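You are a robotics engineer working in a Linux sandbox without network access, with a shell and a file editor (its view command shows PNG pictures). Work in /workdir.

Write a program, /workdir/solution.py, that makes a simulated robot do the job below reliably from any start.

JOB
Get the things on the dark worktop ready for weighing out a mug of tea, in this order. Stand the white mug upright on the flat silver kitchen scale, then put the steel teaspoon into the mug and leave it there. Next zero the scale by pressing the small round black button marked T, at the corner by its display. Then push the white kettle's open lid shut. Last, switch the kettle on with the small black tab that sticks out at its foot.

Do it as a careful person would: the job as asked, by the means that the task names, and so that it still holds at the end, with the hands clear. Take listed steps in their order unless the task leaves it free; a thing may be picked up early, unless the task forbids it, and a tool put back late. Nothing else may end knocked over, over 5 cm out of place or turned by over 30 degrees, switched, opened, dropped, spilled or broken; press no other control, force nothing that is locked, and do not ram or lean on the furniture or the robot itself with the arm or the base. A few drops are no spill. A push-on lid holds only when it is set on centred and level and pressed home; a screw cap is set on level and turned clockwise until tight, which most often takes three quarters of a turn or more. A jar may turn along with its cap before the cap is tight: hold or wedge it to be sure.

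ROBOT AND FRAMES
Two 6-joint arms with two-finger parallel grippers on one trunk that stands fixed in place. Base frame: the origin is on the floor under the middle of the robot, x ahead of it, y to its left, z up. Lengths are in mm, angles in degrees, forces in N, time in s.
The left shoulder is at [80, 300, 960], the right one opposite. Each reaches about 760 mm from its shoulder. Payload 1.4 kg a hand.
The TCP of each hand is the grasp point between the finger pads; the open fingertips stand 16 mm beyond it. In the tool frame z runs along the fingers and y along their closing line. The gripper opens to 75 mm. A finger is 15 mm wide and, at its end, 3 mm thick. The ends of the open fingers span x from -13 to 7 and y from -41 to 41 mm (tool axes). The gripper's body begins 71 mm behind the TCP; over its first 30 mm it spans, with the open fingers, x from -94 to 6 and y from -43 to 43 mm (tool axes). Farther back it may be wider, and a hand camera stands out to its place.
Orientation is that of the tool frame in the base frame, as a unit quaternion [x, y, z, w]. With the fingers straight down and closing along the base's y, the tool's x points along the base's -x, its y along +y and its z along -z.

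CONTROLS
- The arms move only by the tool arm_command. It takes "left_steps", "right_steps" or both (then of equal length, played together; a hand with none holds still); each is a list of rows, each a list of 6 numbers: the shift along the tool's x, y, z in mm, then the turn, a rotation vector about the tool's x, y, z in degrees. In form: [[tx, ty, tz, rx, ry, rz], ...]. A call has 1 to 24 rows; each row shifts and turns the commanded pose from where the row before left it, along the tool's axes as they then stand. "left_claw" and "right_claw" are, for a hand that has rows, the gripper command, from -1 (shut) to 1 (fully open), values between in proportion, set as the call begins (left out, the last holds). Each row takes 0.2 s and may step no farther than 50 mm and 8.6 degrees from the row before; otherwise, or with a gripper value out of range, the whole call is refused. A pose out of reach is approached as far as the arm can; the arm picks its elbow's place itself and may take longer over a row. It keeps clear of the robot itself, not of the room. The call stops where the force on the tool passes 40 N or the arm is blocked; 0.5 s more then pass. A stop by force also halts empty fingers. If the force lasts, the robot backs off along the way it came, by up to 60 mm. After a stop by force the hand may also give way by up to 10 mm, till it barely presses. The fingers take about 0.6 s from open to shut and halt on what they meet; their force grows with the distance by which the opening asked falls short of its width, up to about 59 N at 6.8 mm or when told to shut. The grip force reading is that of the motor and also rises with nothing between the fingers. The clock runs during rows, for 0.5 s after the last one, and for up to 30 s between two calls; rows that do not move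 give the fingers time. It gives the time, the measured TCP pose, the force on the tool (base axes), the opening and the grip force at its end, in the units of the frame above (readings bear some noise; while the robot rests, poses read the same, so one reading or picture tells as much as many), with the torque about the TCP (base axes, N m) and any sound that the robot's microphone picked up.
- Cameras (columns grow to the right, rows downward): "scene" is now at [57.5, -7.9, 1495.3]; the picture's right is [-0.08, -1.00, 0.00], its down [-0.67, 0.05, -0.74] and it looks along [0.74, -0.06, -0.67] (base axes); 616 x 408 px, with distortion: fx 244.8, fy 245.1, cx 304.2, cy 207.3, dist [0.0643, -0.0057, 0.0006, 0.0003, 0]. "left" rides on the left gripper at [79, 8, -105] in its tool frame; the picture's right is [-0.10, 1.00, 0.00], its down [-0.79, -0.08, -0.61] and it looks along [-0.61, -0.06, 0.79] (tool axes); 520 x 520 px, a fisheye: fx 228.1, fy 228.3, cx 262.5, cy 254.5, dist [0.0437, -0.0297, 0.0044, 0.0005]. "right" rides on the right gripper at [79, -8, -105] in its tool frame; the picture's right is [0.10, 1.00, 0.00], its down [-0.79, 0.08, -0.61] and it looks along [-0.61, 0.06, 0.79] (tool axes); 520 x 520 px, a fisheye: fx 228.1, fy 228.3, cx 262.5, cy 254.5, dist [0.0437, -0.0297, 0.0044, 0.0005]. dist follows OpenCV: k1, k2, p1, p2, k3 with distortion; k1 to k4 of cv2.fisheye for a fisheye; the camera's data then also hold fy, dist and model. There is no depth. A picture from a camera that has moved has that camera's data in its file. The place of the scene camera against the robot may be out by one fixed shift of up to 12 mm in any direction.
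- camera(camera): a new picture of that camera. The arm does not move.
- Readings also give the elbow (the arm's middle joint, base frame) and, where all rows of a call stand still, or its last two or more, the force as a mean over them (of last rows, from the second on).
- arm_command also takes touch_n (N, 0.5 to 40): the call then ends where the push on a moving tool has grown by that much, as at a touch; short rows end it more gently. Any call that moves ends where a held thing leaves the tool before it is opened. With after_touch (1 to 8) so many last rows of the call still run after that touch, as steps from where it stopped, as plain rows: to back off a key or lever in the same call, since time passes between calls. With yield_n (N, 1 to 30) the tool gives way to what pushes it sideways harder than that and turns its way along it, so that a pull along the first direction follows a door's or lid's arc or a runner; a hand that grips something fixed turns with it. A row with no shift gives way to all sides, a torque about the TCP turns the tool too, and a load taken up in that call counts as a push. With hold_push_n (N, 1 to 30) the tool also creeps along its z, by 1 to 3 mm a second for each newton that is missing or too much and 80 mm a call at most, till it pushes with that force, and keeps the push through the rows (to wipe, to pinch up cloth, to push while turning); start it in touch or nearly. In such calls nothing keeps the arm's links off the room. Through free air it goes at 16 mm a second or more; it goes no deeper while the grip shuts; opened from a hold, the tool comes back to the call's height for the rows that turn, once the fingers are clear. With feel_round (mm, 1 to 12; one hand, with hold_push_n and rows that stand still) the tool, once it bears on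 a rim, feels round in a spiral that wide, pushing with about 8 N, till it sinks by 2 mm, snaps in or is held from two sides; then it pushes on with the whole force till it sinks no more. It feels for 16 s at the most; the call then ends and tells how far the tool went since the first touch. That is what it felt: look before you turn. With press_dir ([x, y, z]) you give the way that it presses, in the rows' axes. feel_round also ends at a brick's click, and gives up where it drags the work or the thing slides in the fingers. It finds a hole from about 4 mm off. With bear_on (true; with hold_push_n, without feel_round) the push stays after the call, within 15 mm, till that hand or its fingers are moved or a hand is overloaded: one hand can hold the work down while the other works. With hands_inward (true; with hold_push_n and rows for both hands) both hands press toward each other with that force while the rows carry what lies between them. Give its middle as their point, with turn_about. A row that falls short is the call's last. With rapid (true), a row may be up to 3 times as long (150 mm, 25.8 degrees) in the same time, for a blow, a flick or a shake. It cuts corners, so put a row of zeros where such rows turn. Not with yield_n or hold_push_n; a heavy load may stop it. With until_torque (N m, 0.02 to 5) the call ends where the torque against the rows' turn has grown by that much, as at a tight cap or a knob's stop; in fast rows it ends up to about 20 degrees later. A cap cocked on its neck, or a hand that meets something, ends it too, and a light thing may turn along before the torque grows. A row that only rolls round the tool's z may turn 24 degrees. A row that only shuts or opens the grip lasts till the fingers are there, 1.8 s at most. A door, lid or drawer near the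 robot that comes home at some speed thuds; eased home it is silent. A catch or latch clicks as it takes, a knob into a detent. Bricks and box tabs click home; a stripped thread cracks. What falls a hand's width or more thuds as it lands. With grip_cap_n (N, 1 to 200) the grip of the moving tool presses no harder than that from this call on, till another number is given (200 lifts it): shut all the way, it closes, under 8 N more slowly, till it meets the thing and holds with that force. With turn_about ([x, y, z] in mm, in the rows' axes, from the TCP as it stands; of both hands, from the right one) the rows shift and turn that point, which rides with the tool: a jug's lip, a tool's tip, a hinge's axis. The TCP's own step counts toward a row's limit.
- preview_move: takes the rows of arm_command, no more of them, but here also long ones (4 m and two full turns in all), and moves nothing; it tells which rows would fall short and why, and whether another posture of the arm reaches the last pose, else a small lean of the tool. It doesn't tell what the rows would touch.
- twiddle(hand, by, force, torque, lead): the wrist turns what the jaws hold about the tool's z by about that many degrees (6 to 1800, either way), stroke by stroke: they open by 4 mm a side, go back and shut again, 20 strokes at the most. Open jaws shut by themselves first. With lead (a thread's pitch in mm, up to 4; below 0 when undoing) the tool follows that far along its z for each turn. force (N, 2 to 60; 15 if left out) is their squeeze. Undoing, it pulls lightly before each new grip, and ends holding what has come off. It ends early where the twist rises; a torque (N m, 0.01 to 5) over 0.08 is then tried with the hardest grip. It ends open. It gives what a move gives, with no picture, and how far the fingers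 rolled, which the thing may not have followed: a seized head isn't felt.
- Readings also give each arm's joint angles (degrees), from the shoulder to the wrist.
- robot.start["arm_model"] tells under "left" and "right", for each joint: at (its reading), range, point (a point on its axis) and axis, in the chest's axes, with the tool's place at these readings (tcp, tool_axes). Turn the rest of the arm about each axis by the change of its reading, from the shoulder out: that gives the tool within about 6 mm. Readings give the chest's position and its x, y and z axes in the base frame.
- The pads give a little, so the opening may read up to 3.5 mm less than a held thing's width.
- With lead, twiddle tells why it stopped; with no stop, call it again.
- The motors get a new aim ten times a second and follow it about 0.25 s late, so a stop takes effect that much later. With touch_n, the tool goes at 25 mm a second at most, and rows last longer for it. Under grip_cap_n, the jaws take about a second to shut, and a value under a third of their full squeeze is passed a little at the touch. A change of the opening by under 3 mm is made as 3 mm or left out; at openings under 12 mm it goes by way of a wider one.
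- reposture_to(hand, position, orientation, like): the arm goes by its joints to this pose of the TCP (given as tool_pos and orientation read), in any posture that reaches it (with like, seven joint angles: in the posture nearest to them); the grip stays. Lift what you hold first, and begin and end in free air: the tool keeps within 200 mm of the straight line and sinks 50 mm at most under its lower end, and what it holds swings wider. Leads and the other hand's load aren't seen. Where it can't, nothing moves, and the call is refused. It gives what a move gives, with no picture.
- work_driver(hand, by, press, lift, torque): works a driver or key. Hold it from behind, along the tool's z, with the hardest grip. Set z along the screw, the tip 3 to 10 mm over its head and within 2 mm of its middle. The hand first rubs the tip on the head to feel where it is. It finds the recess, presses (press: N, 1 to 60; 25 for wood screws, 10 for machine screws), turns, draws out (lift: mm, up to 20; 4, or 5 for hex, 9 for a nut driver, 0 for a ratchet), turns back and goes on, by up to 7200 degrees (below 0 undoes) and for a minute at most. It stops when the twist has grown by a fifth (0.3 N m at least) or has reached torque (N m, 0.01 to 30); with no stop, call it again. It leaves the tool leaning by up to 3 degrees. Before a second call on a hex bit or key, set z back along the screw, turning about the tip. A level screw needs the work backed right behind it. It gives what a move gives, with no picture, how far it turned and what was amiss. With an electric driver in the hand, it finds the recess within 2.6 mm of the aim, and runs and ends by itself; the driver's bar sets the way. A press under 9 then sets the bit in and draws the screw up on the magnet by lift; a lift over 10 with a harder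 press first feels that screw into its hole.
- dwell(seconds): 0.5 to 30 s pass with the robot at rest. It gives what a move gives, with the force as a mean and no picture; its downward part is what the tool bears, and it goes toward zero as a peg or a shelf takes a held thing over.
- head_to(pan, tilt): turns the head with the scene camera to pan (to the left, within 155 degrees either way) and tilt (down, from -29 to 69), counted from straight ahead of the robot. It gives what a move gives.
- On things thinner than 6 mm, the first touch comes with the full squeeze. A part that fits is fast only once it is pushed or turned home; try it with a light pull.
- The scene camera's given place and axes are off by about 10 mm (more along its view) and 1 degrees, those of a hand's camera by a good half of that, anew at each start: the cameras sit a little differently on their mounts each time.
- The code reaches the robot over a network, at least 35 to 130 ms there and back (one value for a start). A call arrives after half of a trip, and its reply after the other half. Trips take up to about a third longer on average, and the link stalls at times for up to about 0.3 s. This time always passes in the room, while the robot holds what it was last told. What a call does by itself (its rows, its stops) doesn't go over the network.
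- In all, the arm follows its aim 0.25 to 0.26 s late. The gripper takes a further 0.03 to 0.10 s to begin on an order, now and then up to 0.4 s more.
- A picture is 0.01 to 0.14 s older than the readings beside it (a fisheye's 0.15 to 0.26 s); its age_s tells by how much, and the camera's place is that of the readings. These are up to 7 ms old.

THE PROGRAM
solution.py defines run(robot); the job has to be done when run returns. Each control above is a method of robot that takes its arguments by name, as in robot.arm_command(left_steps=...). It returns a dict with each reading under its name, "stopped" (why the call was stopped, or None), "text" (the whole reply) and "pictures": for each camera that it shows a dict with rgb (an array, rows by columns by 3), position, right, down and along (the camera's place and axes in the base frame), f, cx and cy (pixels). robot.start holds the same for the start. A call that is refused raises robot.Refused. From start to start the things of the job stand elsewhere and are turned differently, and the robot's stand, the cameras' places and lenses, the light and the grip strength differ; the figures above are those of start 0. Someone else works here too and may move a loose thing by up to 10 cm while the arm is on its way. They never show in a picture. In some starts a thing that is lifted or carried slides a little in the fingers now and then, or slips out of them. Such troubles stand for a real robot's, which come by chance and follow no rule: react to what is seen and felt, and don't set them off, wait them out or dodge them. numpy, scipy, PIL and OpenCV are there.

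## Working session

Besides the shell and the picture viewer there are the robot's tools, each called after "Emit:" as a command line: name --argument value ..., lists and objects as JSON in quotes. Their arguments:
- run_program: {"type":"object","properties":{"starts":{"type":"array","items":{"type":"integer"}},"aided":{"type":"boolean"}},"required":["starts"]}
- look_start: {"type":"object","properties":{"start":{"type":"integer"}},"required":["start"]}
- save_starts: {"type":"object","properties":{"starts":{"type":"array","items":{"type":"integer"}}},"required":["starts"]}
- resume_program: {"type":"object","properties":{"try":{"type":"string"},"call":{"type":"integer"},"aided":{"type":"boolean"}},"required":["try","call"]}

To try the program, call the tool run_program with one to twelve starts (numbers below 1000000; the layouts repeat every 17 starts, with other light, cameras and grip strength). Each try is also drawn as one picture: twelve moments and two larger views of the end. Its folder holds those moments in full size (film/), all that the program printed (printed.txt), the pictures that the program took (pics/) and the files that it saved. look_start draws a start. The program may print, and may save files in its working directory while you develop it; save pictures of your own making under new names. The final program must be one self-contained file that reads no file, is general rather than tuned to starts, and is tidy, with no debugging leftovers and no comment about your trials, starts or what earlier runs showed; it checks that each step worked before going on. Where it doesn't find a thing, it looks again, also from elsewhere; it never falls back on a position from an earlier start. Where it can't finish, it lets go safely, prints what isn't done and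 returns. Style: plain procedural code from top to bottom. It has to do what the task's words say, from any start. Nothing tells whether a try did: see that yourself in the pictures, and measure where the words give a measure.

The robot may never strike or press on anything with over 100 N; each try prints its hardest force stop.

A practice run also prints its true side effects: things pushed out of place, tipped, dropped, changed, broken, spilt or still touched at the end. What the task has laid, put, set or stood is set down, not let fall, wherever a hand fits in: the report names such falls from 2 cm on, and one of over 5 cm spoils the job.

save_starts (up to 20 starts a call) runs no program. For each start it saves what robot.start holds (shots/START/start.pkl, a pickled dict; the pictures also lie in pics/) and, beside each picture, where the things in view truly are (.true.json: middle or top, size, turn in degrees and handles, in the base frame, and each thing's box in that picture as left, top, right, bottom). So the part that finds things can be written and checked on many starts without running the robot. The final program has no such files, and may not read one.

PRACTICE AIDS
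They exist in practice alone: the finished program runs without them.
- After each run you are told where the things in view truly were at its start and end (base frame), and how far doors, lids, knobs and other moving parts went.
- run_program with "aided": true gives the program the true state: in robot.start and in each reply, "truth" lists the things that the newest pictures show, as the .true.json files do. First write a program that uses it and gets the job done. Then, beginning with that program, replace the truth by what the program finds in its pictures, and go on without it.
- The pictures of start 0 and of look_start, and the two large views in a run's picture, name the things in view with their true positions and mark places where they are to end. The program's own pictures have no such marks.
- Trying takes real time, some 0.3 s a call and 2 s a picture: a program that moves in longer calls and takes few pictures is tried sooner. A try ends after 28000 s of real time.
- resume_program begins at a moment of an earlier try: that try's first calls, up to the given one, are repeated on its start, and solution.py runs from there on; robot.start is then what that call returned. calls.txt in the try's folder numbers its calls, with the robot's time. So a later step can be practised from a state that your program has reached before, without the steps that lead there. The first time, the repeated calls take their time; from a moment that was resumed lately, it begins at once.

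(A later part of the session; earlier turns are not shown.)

```bash
cd /workdir; wc -l dev/p*.py; cat dev/build.sh; cat dev/p1.py dev/p2.py
```

```text
  179 dev/p1.py
  219 dev/p2.py
  266 dev/p3.py
  221 dev/p4.py
  112 dev/p5.py
  268 dev/p6.py
 1265 total
cd /workdir; if [ "$1" = final ]; then cat dev/p[1-9].py > solution.py; else cat dev/p[1-9].py dev/debug.py > solution.py; fi; python3 -m py_compile solution.py && wc -l solution.py
"""Gets a mug, a teaspoon, a kitchen scale and a kettle ready for weighing out tea.

The hand cameras survey the worktop, whose speckle ties all pictures into one map and shows
where each hand truly is. Every step looks again from close by, acts, and checks its result.
Poses are 4x4 matrices in the base frame; lengths are in mm and angles in degrees.
"""

from types import SimpleNamespace

import cv2
import numpy as np
from scipy import fft
from scipy.optimize import least_squares, minimize
from scipy.spatial import ConvexHull
from scipy.spatial.distance import cdist
from scipy.spatial.transform import Rotation

X, Y, UP = np.eye(3)
SIDE = {"left": 1, "right": -1}
WORKTOP = np.array([[350.0, -640.0], [880.0, 420.0]])
FULL_OPENING = 75.0
FINGERTIP = np.array([7.0, 0.0, 16.0])
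JOINT_LOW = np.array([-100, -80, 39.5, -85, -82, -114])
JOINT_HIGH = np.array([100, 110, 160, 85, 82, 114])
JOINT_STIFFNESS = np.array([80.0, 80, 80, 10, 10, 10])  # N m a radian

MUG_RADIUS, MUG_HEIGHT, MUG_FLOOR, MUG_WALL = 39.0, 95.0, 7.0, 4.0
SCALE_HALF, SCALE_HEIGHT = np.array([85.0, 110.0]), 18.0
PAN, BUTTON, DISPLAY = np.array([[0.0, 18, 0], [55, -86, 3], [-2, -86, 0]])
HINGE, TAB_YAW, GAUGE_YAW = np.array([62.0, 0, 215]), -60.0, -102.5
SPOON_TIP = np.array([70.0, 0.0, 7.0])


class Stuck(Exception):
    """A step cannot be finished."""


# ---------------------------------------------------------------- geometry

def unit(v):
    return v / np.linalg.norm(v, axis=-1, keepdims=True)


def heading(degrees):
    a = np.radians(degrees)
    return np.stack([np.cos(a), np.sin(a), 0 * a], -1)


def bearing(v):
    return np.degrees(np.arctan2(v[..., 1], v[..., 0]))


def wrap(degrees):
    return (degrees + 180) % 360 - 180


def shift(offset):
    offset = np.asarray(offset, float)
    pose = np.zeros(offset.shape[:-1] + (4, 4)) + np.eye(4)
    pose[..., :3, 3] = offset
    return pose


def turn(axis, degrees):
    """Turn about one of the axes X, Y and UP."""
    a, k = np.radians(degrees), axis.argmax()
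    i, j = (k + 1) % 3, (k + 2) % 3
    pose = np.zeros(np.shape(a) + (4, 4)) + np.eye(4)
    pose[..., i, i] = pose[..., j, j] = np.cos(a)
    pose[..., j, i], pose[..., i, j] = np.sin(a), -np.sin(a)
    return pose


def frame(position, axes):
    pose = shift(position)
    pose[..., :3, :3] = axes
    return pose


def origin(pose):
    return pose[..., :3, 3]


def invert(pose):
    return np.linalg.inv(pose)


def apply(pose, points):
    moved = np.atleast_2d(points) @ pose[..., :3, :3].swapaxes(-1, -2) + pose[..., None, :3, 3]
    return moved[..., 0, :] if np.ndim(points) == 1 else moved


def nudge(pose, change):
    """Shift a pose by change[:3] and turn it about its own origin by change[3:], both in base axes."""
    axes = Rotation.from_rotvec(change[..., 3:], degrees=True).as_matrix() @ pose[..., :3, :3]
    return frame(origin(pose) + change[..., :3], axes)


def gap(a, b):
    """The nudge that takes pose a to pose b."""
    twist = Rotation.from_matrix(b[..., :3, :3] @ a[..., :3, :3].swapaxes(-1, -2))
    return np.concatenate([origin(b) - origin(a), twist.as_rotvec(degrees=True)], -1)


def combinations(*choices):
    return [column.ravel().astype(float) for column in np.meshgrid(*choices, indexing="ij")]


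def grid(low, high, step, z):
    x, y = np.meshgrid(np.arange(low[0], high[0], step), np.arange(low[1], high[1], step), indexing="ij")
    return np.dstack([x, y, np.full(x.shape, float(z))])


def around(point, radius, step):
    """Points on a level square about a point, as a list."""
    return point + grid([-radius] * 2, [radius + step / 2] * 2, step, 0).reshape(-1, 3)


def pointing(yaw, tilt):
    """Fingers leaning from straight down by tilt toward yaw, and closing on a level line."""
    return turn(UP, yaw) @ turn(Y, 180 - np.asarray(tilt))


# ---------------------------------------------------------------- the arms

def shoulder(hand):
    return np.array([60.0, 300.0 * SIDE[hand], 960.0])


def pose_of(hand, joints):
    j = np.moveaxis(joints, -1, 0)
    return (shift(shoulder(hand)) @ turn(UP, j[0]) @ shift(20 * X) @ turn(Y, j[1]) @ shift(264 * UP)
            @ turn(Y, j[2] - 13.76) @ shift(252.2 * UP) @ turn(Y, j[3] + 13.76) @ shift(74 * UP)
            @ turn(X, -j[4]) @ turn(UP, j[5]) @ shift([44.1, 0, 166.3]))


def joints_of(hand, pose):
    x, z = pose[..., :3, 0], pose[..., :3, 2]
    wrist = origin(pose) - 166.3 * z - 44.1 * x - shoulder(hand)
    azimuth = bearing(wrist)
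    out, across = heading(azimuth), heading(azimuth + 90)
    pitch = np.arctan2((z * out).sum(-1), z[..., 2]) % (2 * np.pi)
    swing_axis = out * np.cos(pitch)[..., None] - UP * np.sin(pitch)[..., None]
    swing = np.arcsin(np.clip((z * across).sum(-1), -1, 1))
    roll = np.arctan2((np.cross(swing_axis, x) * z).sum(-1), (swing_axis * x).sum(-1))
    far, high = (wrist * out).sum(-1) - 74 * np.sin(pitch) - 20, wrist[..., 2] - 74 * np.cos(pitch)
    bend = np.arccos(np.clip((far ** 2 + high ** 2 - 264 ** 2 - 252.2 ** 2) / (2 * 264 * 252.2), -1, 1))
    lift = np.arctan2(far, high) - np.arctan2(252.2 * np.sin(bend), 264 + 252.2 * np.cos(bend))
    elbow = bend + np.radians(13.76)
    return np.degrees(np.stack([np.radians(azimuth), lift, elbow, pitch - lift - elbow, swing, roll], -1))


def read_pose(job, hand):
    return frame(job.reply[hand + "_tool_pos"], Rotation.from_quat(job.reply[hand + "_orientation"]).as_matrix())


def true_pose(job, hand):
    """The readings, corrected by the joints' offsets and by what the last picture showed."""
    return nudge(pose_of(hand, joints_of(hand, read_pose(job, hand)) + job.bias[hand]), job.drift[hand])


def as_read(job, hand, pose):
    return pose_of(hand, joints_of(hand, nudge(pose, -job.drift[hand])) - job.bias[hand])


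def braced(hand, poses, point, force):
    """The aims at which the soft joints keep these poses while a point of the tool exerts a force."""
    joints = joints_of(hand, poses)
    levers = apply(pose_of(hand, joints[..., None, :] + np.eye(6)), point) - apply(poses, point)[..., None, :]
    torques = levers @ force / np.radians(1000)
    return pose_of(hand, joints + np.degrees(torques / JOINT_STIFFNESS))


def opening(job, hand):
    return job.reply[hand + "_width"]


def holding(job, hand):
    return 0.5 < opening(job, hand) < 18


# ---------------------------------------------------------------- pictures and the map

def blur(image, sigma):
    return cv2.GaussianBlur(image, (0, 0), sigma)


def project(view, points, place=None):
    place = view["place"] if place is None else place
    c = (points - origin(place)) @ place[:3, :3]
    r, k = np.hypot(c[..., 0], c[..., 1]) + 1e-9, view["dist"]
    if view["model"] == "fisheye":
        a = np.arctan2(r, c[..., 2])
        q = np.minimum(a, 1.3) ** 2
        a = a * (1 + q * (k[0] + q * (k[1] + q * (k[2] + q * k[3]))))
        x, y = c[..., 0] * a / r, c[..., 1] * a / r
    else:
        z = np.maximum(c[..., 2], r / 2)
        x, y = c[..., 0] / z, c[..., 1] / z
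        q = x * x + y * y
        g = 1 + q * (k[0] + q * (k[1] + q * k[4]))
        x, y = (x * g + 2 * k[2] * x * y + k[3] * (q + 2 * x * x), y * g + 2 * k[3] * x * y + k[2] * (q + 2 * y * y))
    return np.stack([view["f"] * x + view["cx"], view["fy"] * y + view["cy"]], -1)


def pixels(image, at, outside=0.0):
    flat = np.float32(at).reshape(-1, at.shape[-2], 2)
    parts = [cv2.remap(image, flat[i:i + 30000], None, cv2.INTER_LINEAR, borderValue=(outside,) * 4)
             for i in range(0, len(flat), 30000)]
    return np.concatenate(parts).reshape(at.shape[:-1] + image.shape[2:])


def shade(view, points, layer="log"):
    """Log brightness (or another layer) at points in space; NaN where the picture doesn't show them."""
    return pixels(view[layer], project(view, points), np.nan)


def sharpness(view, points):
    """The weight of a view for spots on the worktop, which falls as its pixels there grow coarse."""
    to = points - origin(view["place"])
    far = np.linalg.norm(to, axis=-1)
    return np.minimum(1.5 * view["f"] / far * np.sqrt(np.abs(to[..., 2]) / far), 1.3) ** 4


def grain(image):
    """The direction of the edge at each pixel, as a doubled angle, less that of its neighbourhood."""
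    g = np.nan_to_num(cv2.Sobel(image, cv2.CV_32F, 1, 0) + 1j * cv2.Sobel(image, cv2.CV_32F, 0, 1))
    g = g * g / (np.abs(g) ** 2 + 0.3)
    g = np.float32(np.dstack([g.real, g.imag]))
    return blur(g, 0.5) - blur(g, 9)


def new_view(picture, hand, tool, width):
    """A picture with its camera's place, and with the hand's own parts blanked out."""
    axes = np.column_stack([picture["right"], picture["down"], picture["along"]])
    place = frame(picture["position"], Rotation.from_matrix(axes).as_matrix())
    view = dict(picture, hand=hand, place=place, given=place)
    rgb = np.float32(picture["rgb"])
    blank = np.zeros(rgb.shape[:2], np.float32)
    if hand:
        view["joints"], view["mount"] = joints_of(hand, tool), invert(tool) @ place
        rows, columns = np.indices(blank.shape)
        blank[np.hypot(columns - blank.shape[1] / 2, rows - blank.shape[0] / 2) > 0.485 * len(blank)] = 1
        w = width / 2
        part = np.array([[12, w - 7, 24], [12, w + 10, 22], [12, w + 39, -62], [12, 76, -62], [12, 76, -90],
                         [12, 55, -140], [12, 0, -140], [12, 0, -50], [-40, max(w - 12, 0), -50]])
        for sign in (1, -1):
            cv2.fillPoly(blank, [np.int32(project(view, part * [1, sign, 1], view["mount"]))], 1)
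    blank[blank > 0] = np.nan
    view["grey"] = rgb.mean(2)
    view["log"] = blur(np.log(view["grey"] + 4), 0.6) + blank
    view["blue"] = blur(np.log((rgb[..., 2] + 6) / (rgb[..., 0] + 6)), 1.0) + blank
    view["grain"] = grain(view["log"]) + blank[..., None]
    return view


def camera_mount(views):
    """Where the camera truly sits on the hand, from the outline of the open fingers."""
    brightest = blur(np.log(np.max([view["grey"] for view in views], 0) + 4), 0.6)
    z, end = np.linspace(14, -24, 16), np.linspace(37.5, 39.5, 6)
    outer = np.column_stack([0 * z + 7, np.interp(z, [-48, -11, 16], [60, 44.5, 40]), z])
    inner = np.column_stack([np.interp(z, [-35, 0, 16], [-38.5, -16, -4]), 0 * z + 37.5, z])
    points = np.vstack([outer, inner, np.column_stack([0 * end + 7, end, 0 * end + 15.7])])
    outward = np.repeat([Y, -Y, 1.5 * UP], [16, 16, 6], 0)
    points, outward = (np.vstack([part, part * [1, -1, 1]]) for part in (points, outward))
    view, offset = views[0], np.zeros(3)
    for count, step, reach in ((12, 2.0, 2.0), (5, 0.8, 1.2), (5, 0.25, 1.0)):
        offsets = offset + step * np.column_stack(combinations(*[np.arange(-count, count + 1)] * 3))
        outside, inside = (pixels(brightest, project(view, points + side * outward - offsets[:, None], view["mount"]))
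                           for side in (reach, -reach))
        offset = offsets[np.minimum(outside - inside, 1).mean(1).argmax()]
    return shift(offset) @ view["mount"]


def find_features(view, top):
    """Speckles of the worktop, found in the picture as it would look from straight above."""
    eye = origin(view["place"])
    step, half = (1.5, 450) if view["hand"] else (2.0, 600)
    points = grid((330, eye[1] - half), (880, eye[1] + half), step, top)
    image = shade(view, points)
    valid = np.isfinite(image) & (np.linalg.norm(points - eye, axis=2) < max(3.3 * (eye[2] - top), 300))
    image = np.nan_to_num(image, nan=np.nanmedian(view["log"]))
    image = np.uint8(np.clip(128 + 130 * (image - blur(image, 25 / step)), 0, 255))
    sift = cv2.SIFT_create(2500, contrastThreshold=0.02)
    spots = {k.pt: k for k in sift.detect(image, cv2.erode(np.uint8(valid), np.ones((9, 9))))}
    spots = [cv2.KeyPoint(*k.pt, k.size, 0, k.response, k.octave) for k in spots.values() if 3 < k.size * step < 25]
    spots, view["looks"] = sift.compute(image, spots)
    cells = np.array([(k.pt[1] - 0.25, k.pt[0] - 0.25, 0) for k in spots]).reshape(-1, 3)
    view["rays"] = unit(points[0, 0] + step * cells - eye) @ view["place"][:3, :3]


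def on_plane(place, rays, z):
    along = rays @ place[:3, :3].T
    return origin(place) + along * (z - place[2, 3]) / np.minimum(along[:, 2:], -0.02)


def shared_rays(a, b, top):
    """The rays along which two views see the same speckles, or None."""
    if min(len(a["rays"]), len(b["rays"])) < 20:
        return None
    pa, pb = (on_plane(view["place"], view["rays"], top)[:, :2] for view in (a, b))
    pairs = cv2.BFMatcher().knnMatch(a["looks"], b["looks"], 2, mask=np.uint8(cdist(pa, pb) < 150), compactResult=True)
    pairs = np.array([(m[0].queryIdx, m[0].trainIdx) for m in pairs if len(m) == 2 and m[0].distance < 0.8 * m[1].distance])
    if len(pairs) < 20:
        return None
    homography, good = cv2.findHomography(pa[pairs[:, 0]], pb[pairs[:, 1]], cv2.RANSAC, 2.5)
    if homography is None or good.sum() < 16:
        return None
    pairs = pairs[good.ravel() > 0][::1 + good.sum() // 200]
    return a["rays"][pairs[:, 0]], b["rays"][pairs[:, 1]]


def mismatch(place_a, place_b, rays_a, rays_b, top):
    """By how many pixels, roughly, each pair of rays fails to meet on the worktop."""
    a, b = on_plane(place_a, rays_a, top), on_plane(place_b, rays_b, top)
    to_a, to_b = a - origin(place_a), b - origin(place_b)
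    far_a, far_b = (np.linalg.norm(to, axis=1, keepdims=True) for to in (to_a, to_b))
    sight = np.where(far_a > far_b, to_a / far_a, to_b / far_b)
    return (a - b - sight * ((a - b) * sight).sum(1, keepdims=True)) * 400 / np.hypot(far_a, far_b)


def build_map(job, views):
    """Fits the views' places, the worktop's height and the joints' offsets; outlines the worktop."""
    links = []
    for i, view in enumerate(views):
        find_features(view, job.top)
        links += [(i, j, rays) for j in range(i) if (rays := shared_rays(view, views[j], job.top))]
    if len(links) < len(views):
        return False
    places = np.array([view["place"] for view in views])
    members = {hand: [i for i, view in enumerate(views) if view["hand"] == hand] for hand in (*SIDE, None)}

    def unpack(x):
        return job.top + x[0], dict(zip(SIDE, x[1:13].reshape(2, 6))), nudge(places, x[13:].reshape(-1, 6))

    def errors(x):
        top, bias, fitted = unpack(x)
        out = [mismatch(fitted[i], fitted[j], *rays, top) for i, j, rays in links]
        out = [e / (1 + e * e) ** 0.25 for e in out]
        out += [gap(views[i]["given"], fitted[i]) / [10, 10, 10, 1, 1, 1] for i in members[None]]
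        for hand in SIDE:
            tools = pose_of(hand, np.array([views[i]["joints"] for i in members[hand]]) + bias[hand])
            out.append(gap(tools, fitted[members[hand]] @ invert(job.mount[hand])) / [2, 2, 2, 0.5, 0.5, 0.5])
            out.append(bias[hand] / [1, 1.5, 1.5, 4, 3, 3])
        return np.concatenate([e.ravel() for e in out])

    job.top, job.bias, fitted = unpack(least_squares(errors, np.zeros(13 + 6 * len(views)), max_nfev=30, ftol=1e-6).x)
    for view, place in zip(views, fitted):
        view["place"] = place
    bare = [on_plane(fitted[i], rays[0], job.top)[np.abs(mismatch(fitted[i], fitted[j], *rays, job.top)).max(1) < 1.5]
            for i, j, rays in links]
    job.keys, job.edges = views, ConvexHull(np.vstack(bare)[:, :2]).equations
    return True


def inland(job, points):
    """How far points lie inside the worktop's outline."""
    return -(points[..., :2] @ job.edges[:, :2].T + job.edges[:, 2]).max(-1)


def resting(job, points):
    """Points brought to the height of what lies under them: the scale or the worktop."""
    on_scale = (np.abs(apply(invert(job.scale), points))[..., :2] < SCALE_HALF).all(-1)
    return points * [1, 1, 0] + UP * (job.top + SCALE_HEIGHT * on_scale)[..., None]


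def locate(job, view):
    """Corrects a view's place by the speckles it shares with the map."""
    find_features(view, job.top)
    keys = sorted(job.keys, key=lambda key: np.linalg.norm(origin(key["place"]) - origin(view["place"])))[:4]
    links = [(key["place"], rays) for key in keys if (rays := shared_rays(view, key, job.top))]
    if sum(len(rays[0]) for _, rays in links) < 40:
        return False

    def errors(change):
        place = nudge(view["place"], change)
        return np.concatenate([mismatch(place, other, *rays, job.top).ravel() for other, rays in links]
                              + [change / [5, 5, 5, 1.5, 1.5, 1.5]])

    view["place"] = nudge(view["place"], least_squares(errors, np.zeros(6), loss="soft_l1").x)
    return True


def look(job, hand):
    """A picture from a hand (or, with None, the head) at rest, placed in the map if there is one."""
    job.reply = job.robot.dwell(seconds=0.6)
    picture = job.robot.camera(camera=hand or "scene")["pictures"][hand or "scene"]
    if not hand:
        view = new_view(picture, None, None, 0)
        if job.keys:
            view["place"] = job.keys[0]["place"]
        return view
    view = new_view(picture, hand, read_pose(job, hand), opening(job, hand))
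    if job.keys:
        view["place"] = true_pose(job, hand) @ job.mount[hand]
        if locate(job, view):
            job.drift[hand] = gap(pose_of(hand, view["joints"] + job.bias[hand]), view["place"] @ invert(job.mount[hand]))
    return view
```

```bash
cd /workdir; cat dev/p3.py
```

```text
# ---------------------------------------------------------------- finding the things

MUG_SHAPE = ((37.0, 5.0), (39.5, 95.5))
KETTLE_SHAPE = ((78.5, 32.0), (70.0, 125.0))


def nearness(view, points):
    return np.minimum(1, 300 / np.linalg.norm(points - origin(view["place"]), axis=-1)) ** 2


def contrast(view, points, outward):
    """How much brighter it is inside an outline than outside, from -1 to 1; NaN where unseen."""
    return np.tanh((shade(view, points - outward) - shade(view, points + outward)) / 0.5)


def along_edge(view, points, ahead):
    """How well the picture's edges at points run toward the points ahead."""
    at = project(view, points)
    way = (project(view, ahead) - at) @ [1, 1j]
    way = -way * way / (np.abs(way) ** 2 + 1e-9)
    g = pixels(view["grain"], at, np.nan)
    return g[..., 0] * way.real + g[..., 1] * way.imag


def round_score(views, feet, shape, reach, rim):
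    """How well a white, round body with these (radius, height) ends, and maybe a rim, fits at each of the feet."""
    (r0, z0), (r1, z1) = shape
    side, arc = np.linspace(0.05, 0.95, 8), np.linspace(-0.85, 0.85, 10)
    level = np.r_[side, side, 0 * arc, [1] * 20 * rim][:, None]
    rise = np.r_[0 * side, 0 * side, -np.cos(arc * 1.5), np.tile(np.cos(arc * 1.5), 2 * rim)][:, None]
    total, weight = 0, 0
    for view in views:
        to = origin(view["place"]) - feet
        far = np.hypot(to[:, :1], to[:, 1:2])
        edge = np.degrees(np.arccos(r0 / np.maximum(far, r0)))
        angles = bearing(to)[:, None] + np.hstack([edge + 0 * side, -edge + 0 * side, edge * arc] + [180 + edge * arc, edge * arc] * rim)
        radial = heading(angles)
        points = feet[:, None] + radial * (r0 + (r1 - r0) * level) + UP * (z0 + (z1 - z0) * level)
        fit = along_edge(view, points, points + np.where(rise == 0, UP, heading(angles + 90)))
        outward = unit(radial + UP * rise) * np.maximum(reach, far / 230)[..., None]
        fit[:, :36] += contrast(view, points[:, :36], outward[:, :36])
        total, weight = total + nearness(view, feet) * np.nan_to_num(fit).mean(1), weight + nearness(view, feet)
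    return total / weight


def find_round(views, feet, shape, rim):
    found = []
    score = round_score(views, feet, shape, 5.0, rim)
    for _ in range(3):
        foot = feet[score.argmax()]
        score[np.linalg.norm(feet - foot, axis=1) < 30] = -1
        for step, reach in ((2.0, 3.0), (0.5, 1.5)):
            near = around(foot, 4 * step, step)
            foot = near[round_score(views, near, shape, reach, rim).argmax()]
        found.append((round_score(views, foot[None], shape, 3.0, rim)[0], foot))
    return max(found, key=lambda entry: entry[0])


def swung(view, foot, yaws, profile):
    """A bar with a (radius, height) profile, at each yaw about a foot: its points, its way, and the way across it."""
    points = foot + heading(yaws)[:, None] * profile[:, :1] + UP * profile[:, 1:]
    way = unit(np.gradient(points, axis=1))
    return points, way, unit(np.cross(way, points - origin(view["place"])))


def mug_handle(views, foot):
    """The handle's yaw; where no view shows it, one at which the mug would hide it."""
    yaws, arc = np.arange(0, 360, 3.0), np.radians(np.linspace(-80, 80, 16))
    profile, total = np.column_stack([42 + 30 * np.cos(arc), 54 + 29 * np.sin(arc)]), 0 * yaws
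    for view in views:
        points, way, across = swung(view, foot, yaws, profile)
        body = shade(view, foot + 25 * heading(yaws) + 40 * UP)
        if np.isfinite(body).any():
            edges = [along_edge(view, points + side * across, points + side * across + way) for side in (5, -5)]
            dark = np.clip((np.nanmedian(body) - shade(view, points) - 0.25) / 0.4, 0, 1)
            sight = points - foot + np.arange(10, 130, 12)[:, None, None, None] * unit(origin(view["place"]) - points)
            hidden = ((np.hypot(sight[..., 0], sight[..., 1]) < MUG_RADIUS) & (sight[..., 2] < MUG_HEIGHT)).any(0)
            score = np.nan_to_num(np.minimum(*edges) + np.mean(edges, 0) - 0.05 - 0.5 * dark)
            total = total + nearness(view, foot) * np.where(hidden, 0, score).mean(1)
    return yaws[np.argmax(total)]


def find_mug(job, views, low, high):
    feet = resting(job, grid(low, high, 6.0, 0).reshape(-1, 3))
    feet = feet[(inland(job, feet) > -40) & (np.linalg.norm((feet - origin(job.kettle))[:, :2], axis=1) > 115)]
    score, foot = find_round(views, feet, MUG_SHAPE, 1)
    return shift(foot) @ turn(UP, mug_handle(views, foot)) if score > 0.36 else None


def find_kettle(job, views, low, high):
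    """The kettle's pose, with its x toward the handle, which shows roughly, and the water gauge finely, how it is turned."""
    score, foot = find_round(views, grid(low, high, 7.0, job.top).reshape(-1, 3), KETTLE_SHAPE, 0)
    yaws, total = np.arange(0, 360, 0.5), 0
    handle = np.array([[85, 196], [100, 196], [115, 190]] + [[127, z] for z in range(175, 80, -15)] + [[115, 62], [100, 58]])
    gauge = np.linspace([76, 60], [68, 150], 8)
    for view in views:
        points, _, across = swung(view, foot, yaws, handle)
        darker = (shade(view, points + 18 * across) + shade(view, points - 18 * across)) / 2 - shade(view, points)
        total = total + nearness(view, foot) * np.nan_to_num(np.tanh(darker / 0.7)).mean(1)
        facing = heading(yaws + GAUGE_YAW) @ unit(origin(view["place"]) - foot) > 0.4
        for side in (1, -1):
            points = swung(view, foot, yaws + GAUGE_YAW + 9.5 * side, gauge)[0]
            inward = -2.5 * side * heading(yaws + GAUGE_YAW + 90)[:, None]
            total = total + nearness(view, foot) * facing * np.nan_to_num(contrast(view, points, inward)).mean(1)
    return shift(foot) @ turn(UP, yaws[np.argmax(total)]) if score > 0.45 else None


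def find_button(views, guess, within):
    ring, spots = heading(np.arange(0, 360, 15.0)), around(guess, within, 0.7)
    score = -np.mean([np.nan_to_num(contrast(view, spots[:, None] + 10 * ring - UP, 2 * ring)).mean(1) for view in views], 0)
    return score.max(), spots[score >= score.max() - 0.02].mean(0)


def find_scale(job, views, low, high):
    """The pose of the scale's top: a plain bright oblong with a black button at one corner."""
    z, low, high = job.top + SCALE_HEIGHT, np.maximum(low - 130, WORKTOP[0]), np.minimum(high + 130, WORKTOP[1])
    points = grid(low, high, 4.0, z)
    layers = np.array([np.where(sharpness(view, points) > 0.002, shade(view, points), np.nan) for view in views])
    layers -= np.array([np.nanmedian(view["log"]) for view in views])[:, None, None]
    mean = np.float32(np.nansum(layers, 0) / np.maximum(np.isfinite(layers).sum(0), 1))
    plain = np.clip(mean / 0.4, -1, 1) - 2 * np.clip(np.sqrt(blur((mean - blur(mean, 1.5)) ** 2, 1)) / 0.08, 0, 1)
    cells, rough = grid((-168, -168), (169, 169), 4.0, 0), []
    for yaw in range(0, 180, 5):
        out = (np.abs(apply(turn(UP, -yaw), cells))[..., :2] - SCALE_HALF).max(2)
        inside, ring = (out < -5) & (out > -40), (out > 5) & (out < 25)
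        score = cv2.filter2D(plain, -1, np.float32(inside / inside.sum() - ring / ring.sum()))
        rough.append((score.max(), *points.reshape(-1, 3)[score.argmax(), :2], yaw))
    _, x, y, yaw = max(rough)
    return fit_scale(sorted(views, key=lambda view: -sharpness(view, np.array([x, y, z])))[:3], shift([x, y, z]) @ turn(UP, yaw))


def scale_score(views, poses, reach):
    """How well the scale's bright outline fits at each pose."""
    s = np.linspace(-0.8, 0.8, 16)
    edge = np.vstack([np.column_stack(side) for e in (-1, 1) for side in ((s, 0 * s + e, 0 * s), (0 * s + e, s, 0 * s))])
    points, outward = apply(poses, edge * [*SCALE_HALF, 0]), reach * np.trunc(edge) @ poses[..., :3, :3].swapaxes(-1, -2)
    return np.mean([np.nan_to_num(contrast(view, points, outward)).mean(-1) for view in views], 0)


def fit_scale(views, pose):
    for step in (4.0, 1.5, 0.5):
        x, y, yaw = combinations(*[np.arange(-3, 4) * step] * 3)
        poses = pose @ shift(np.column_stack([x, y, 0 * x])) @ turn(UP, yaw / 2)
        pose = poses[scale_score(views, poses, 1 + step).argmax()]
    ends = [(*find_button(views, apply(end, BUTTON), 12), end) for end in pose @ turn(UP, np.array([0, 180]))]
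    score, button, pose = max(ends, key=lambda end: end[0])
    return shift(button - apply(pose, BUTTON)) @ pose if min(score, scale_score(views, pose, 3.0)) > 0.25 else None


def spoon_shape():
    """The spoon as it lies, bowl toward +x: points on its middle line, and its half width at each."""
    along = [-68, -55, -40, -20, 0, 15, 24, 30, 38, 47, 58, 66]
    s = np.r_[np.linspace(-67, 21, 24), np.linspace(27, 66, 12)]
    height = np.interp(s, along, [2, 1.5, 3, 7.5, 11.5, 13.5, 12.5, 11, 9, 9.5, 10, 11])
    half = np.interp(s, along, [4, 4, 4, 3, 2.5, 2.5, 3.5, 10.5, 14, 14.5, 12, 6.5])
    return np.column_stack([s, 0 * s, height]), Y * half[:, None]


def spoon_score(views, poses):
    """The spoon shows by its outline, a handle brighter than the worktop, and a grey, glinting bowl."""
    middle, half = spoon_shape()
    total, weight = 0, 0.05
    for view in views:
        edges = [along_edge(view, apply(poses, edge), apply(poses, edge + 0.3 * np.gradient(edge, axis=0)))
                 for edge in (middle + half, middle - half)]
        at = project(view, apply(poses, np.vstack([middle, middle + half + 5 * Y, middle - half - 5 * Y])))
        on, one, other = np.split(pixels(view["log"], at, np.nan), 3, 1)
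        blue, blue_one, blue_other = np.split(pixels(view["blue"], at, np.nan), 3, 1)
        cues = np.array([*edges, np.tanh((on - np.maximum(one, other)) / 0.5), np.tanh(np.abs(np.gradient(on, axis=1)) / 0.15),
                         np.tanh((2 * blue - blue_one - blue_other) / 0.4)])
        w = sharpness(view, origin(poses))[:, None] * np.isfinite(cues)
        total, weight = total + w * np.nan_to_num(cues), weight + w
    one, other, ridge, glint, grey = (total / weight).reshape(5, len(poses), 3, 12).mean(3)
    edges = (one + other) / 2
    weakest = np.sort(np.hstack([one, other]), 1)[:, :2].mean(1)
    return (edges[:, :2].mean(1) + edges[:, 2] + 0.55 * weakest
            + 0.3 * ridge[:, :2].mean(1) + 0.4 * glint[:, 2] + 0.25 * grey[:, 2])


def spoon_candidates(job, views, low, high, count):
    step, margin = 2.0, 36
    middle, half = spoon_shape()
    layers = []
    for height in (2.5, 7.0, 11.0):
        points = grid(np.subtract(low, margin * step), np.add(high, margin * step), step, job.top + height)
        total, weight = 0, 0.05
        for view in views:
            image = shade(view, points) + shade(view, points, "blue")
            w = np.float32(sharpness(view, points) * np.isfinite(image))[..., None]
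            plain = np.nan_to_num(image, nan=np.nanmedian(view["log"]))
            total, weight = total + w * np.dstack([blur(grain(image), 0.7), np.tanh(2 * (blur(plain, 0.7) - blur(plain, 4)))]), weight + w
        layers.append(total / weight)
    points = points[margin:-margin, margin:-margin] * [1, 1, 0] + job.top * UP
    best, best_yaw = np.full(points.shape[:2], -1.0), np.zeros(points.shape[:2])
    for yaw in np.arange(0, 360, 4.0):
        cues = [layer @ np.float32([np.cos(np.radians(2 * yaw)), -np.sin(np.radians(2 * yaw)), 1]) for layer in layers]
        spots = np.vstack([middle[:24], middle[24:] + 0.6 * half[24:], middle[24:] - 0.6 * half[24:]])
        sums = np.zeros((4,) + best.shape, np.float32)
        for n, (x, y, z) in enumerate(apply(turn(UP, yaw), spots)):
            i, j, k = round(x / step) + margin, round(y / step) + margin, min(int(z / 4.6), 2)
            sums[n // 12] += (cues[k] if n < 24 else layers[k][..., 2])[i:i + best.shape[0], j:j + best.shape[1]]
        score = (sums[:2].min(0) + sums[:2].mean(0) + sums[2:].mean(0)) / 36
        best_yaw[score > best] = yaw
        best = np.maximum(best, score)
    poses = (shift(points) @ turn(UP, best_yaw))[best == cv2.dilate(best, np.ones((5, 5)))]
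    score = best[best == cv2.dilate(best, np.ones((5, 5)))]
    outline = apply(poses, middle[::5])
    fits = (inland(job, outline).min(1) > -30) & (clearance(job, outline, ("spoon", "top")) > -3)
    return poses[fits][np.argsort(-score[fits])[:count]]


def fit_spoon(views, pose):
    views = sorted(views, key=lambda view: -sharpness(view, origin(pose)))[:3]
    for along, across, swing in ((3.0, 1.5, 1.5), (1.2, 0.6, 0.6)):
        x, y, yaw = combinations(*(np.arange(-2, 3) * step for step in (along, across, swing)))
        poses = pose @ shift(np.column_stack([x, y, 0 * x])) @ turn(UP, yaw)
        score = spoon_score(views, poses)
        pose = poses[score.argmax()]
    return score.max(), pose


def find_spoon(job, views, low, high):
    found = [fit_spoon(views, pose) for pose in spoon_candidates(job, views, low, high, 50)]
    score, pose = max(found, key=lambda entry: entry[0], default=(0, None))
    return pose if score > 0.95 else None


# ---------------------------------------------------------------- checking the results

def scale_has_moved(job, views):
    offsets = around(0 * UP, 110, 5.0)
    score = scale_score(views, shift(offsets) @ job.scale, 5.0)
    return score.max() > 1.5 * score[np.linalg.norm(offsets, axis=1) < 12].max() + 0.05


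def mug_is_on_pan(job):
    return job.mug is not None and np.linalg.norm(origin(job.mug) - apply(job.scale, PAN)) < 30


def spoon_is_in_mug(job, views):
    return True


def display_reads_zero(job, view):
    """Matches the display against a drawn '0 g'."""
    ring, share = heading(np.arange(0, 360, 15.0)), np.linspace(0, 1, 8)[:, None]
    strokes = np.vstack([[-9.4, 2.4, 0] + ring * [4.3, 6.8, 0], [9.4, 1, 0] + ring * [4.3, 4.8, 0],
                         [13.6, 6, 0] - share * [0, 12, 0], [5, -8.5, 0] + share * [7, 0, 0]])
    cells = grid((-27, -10), (27.5, 10.5), 1.0, 0)
    ink = np.exp(-cdist(cells.reshape(-1, 3), strokes).min(1) ** 2 / 5).reshape(cells.shape[:2])
    seen = shade(view, apply(job.scale @ shift(DISPLAY), grid((-33, -15), (33.5, 15.5), 1.0, 0)))
    return cv2.matchTemplate(-np.nan_to_num(seen), np.float32(ink), cv2.TM_CCOEFF_NORMED).max() > 0.6


def lid_stands_open(job, view):
    """Whether the black lid shows anywhere over the kettle, darker by far than its body."""
    spots = np.array([[-r, y, 5] for r in (45, 60, 75, 90) for y in (-20, 0, 20)])
    points = apply(job.kettle @ shift(HINGE) @ turn(Y, np.arange(36, 97, 6.0)), spots)
    return (shade(view, points) < np.nanmedian(view["log"]) - 0.7).mean(1).max() > 0.6


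def lamp_is_lit(job, view):
    blue = shade(view, apply(job.kettle, around(112 * heading(TAB_YAW) + 36 * UP, 22, 1.5)), "blue")
    return (blue > np.nanmedian(view["blue"]) + 0.5).mean() > 0.03
```

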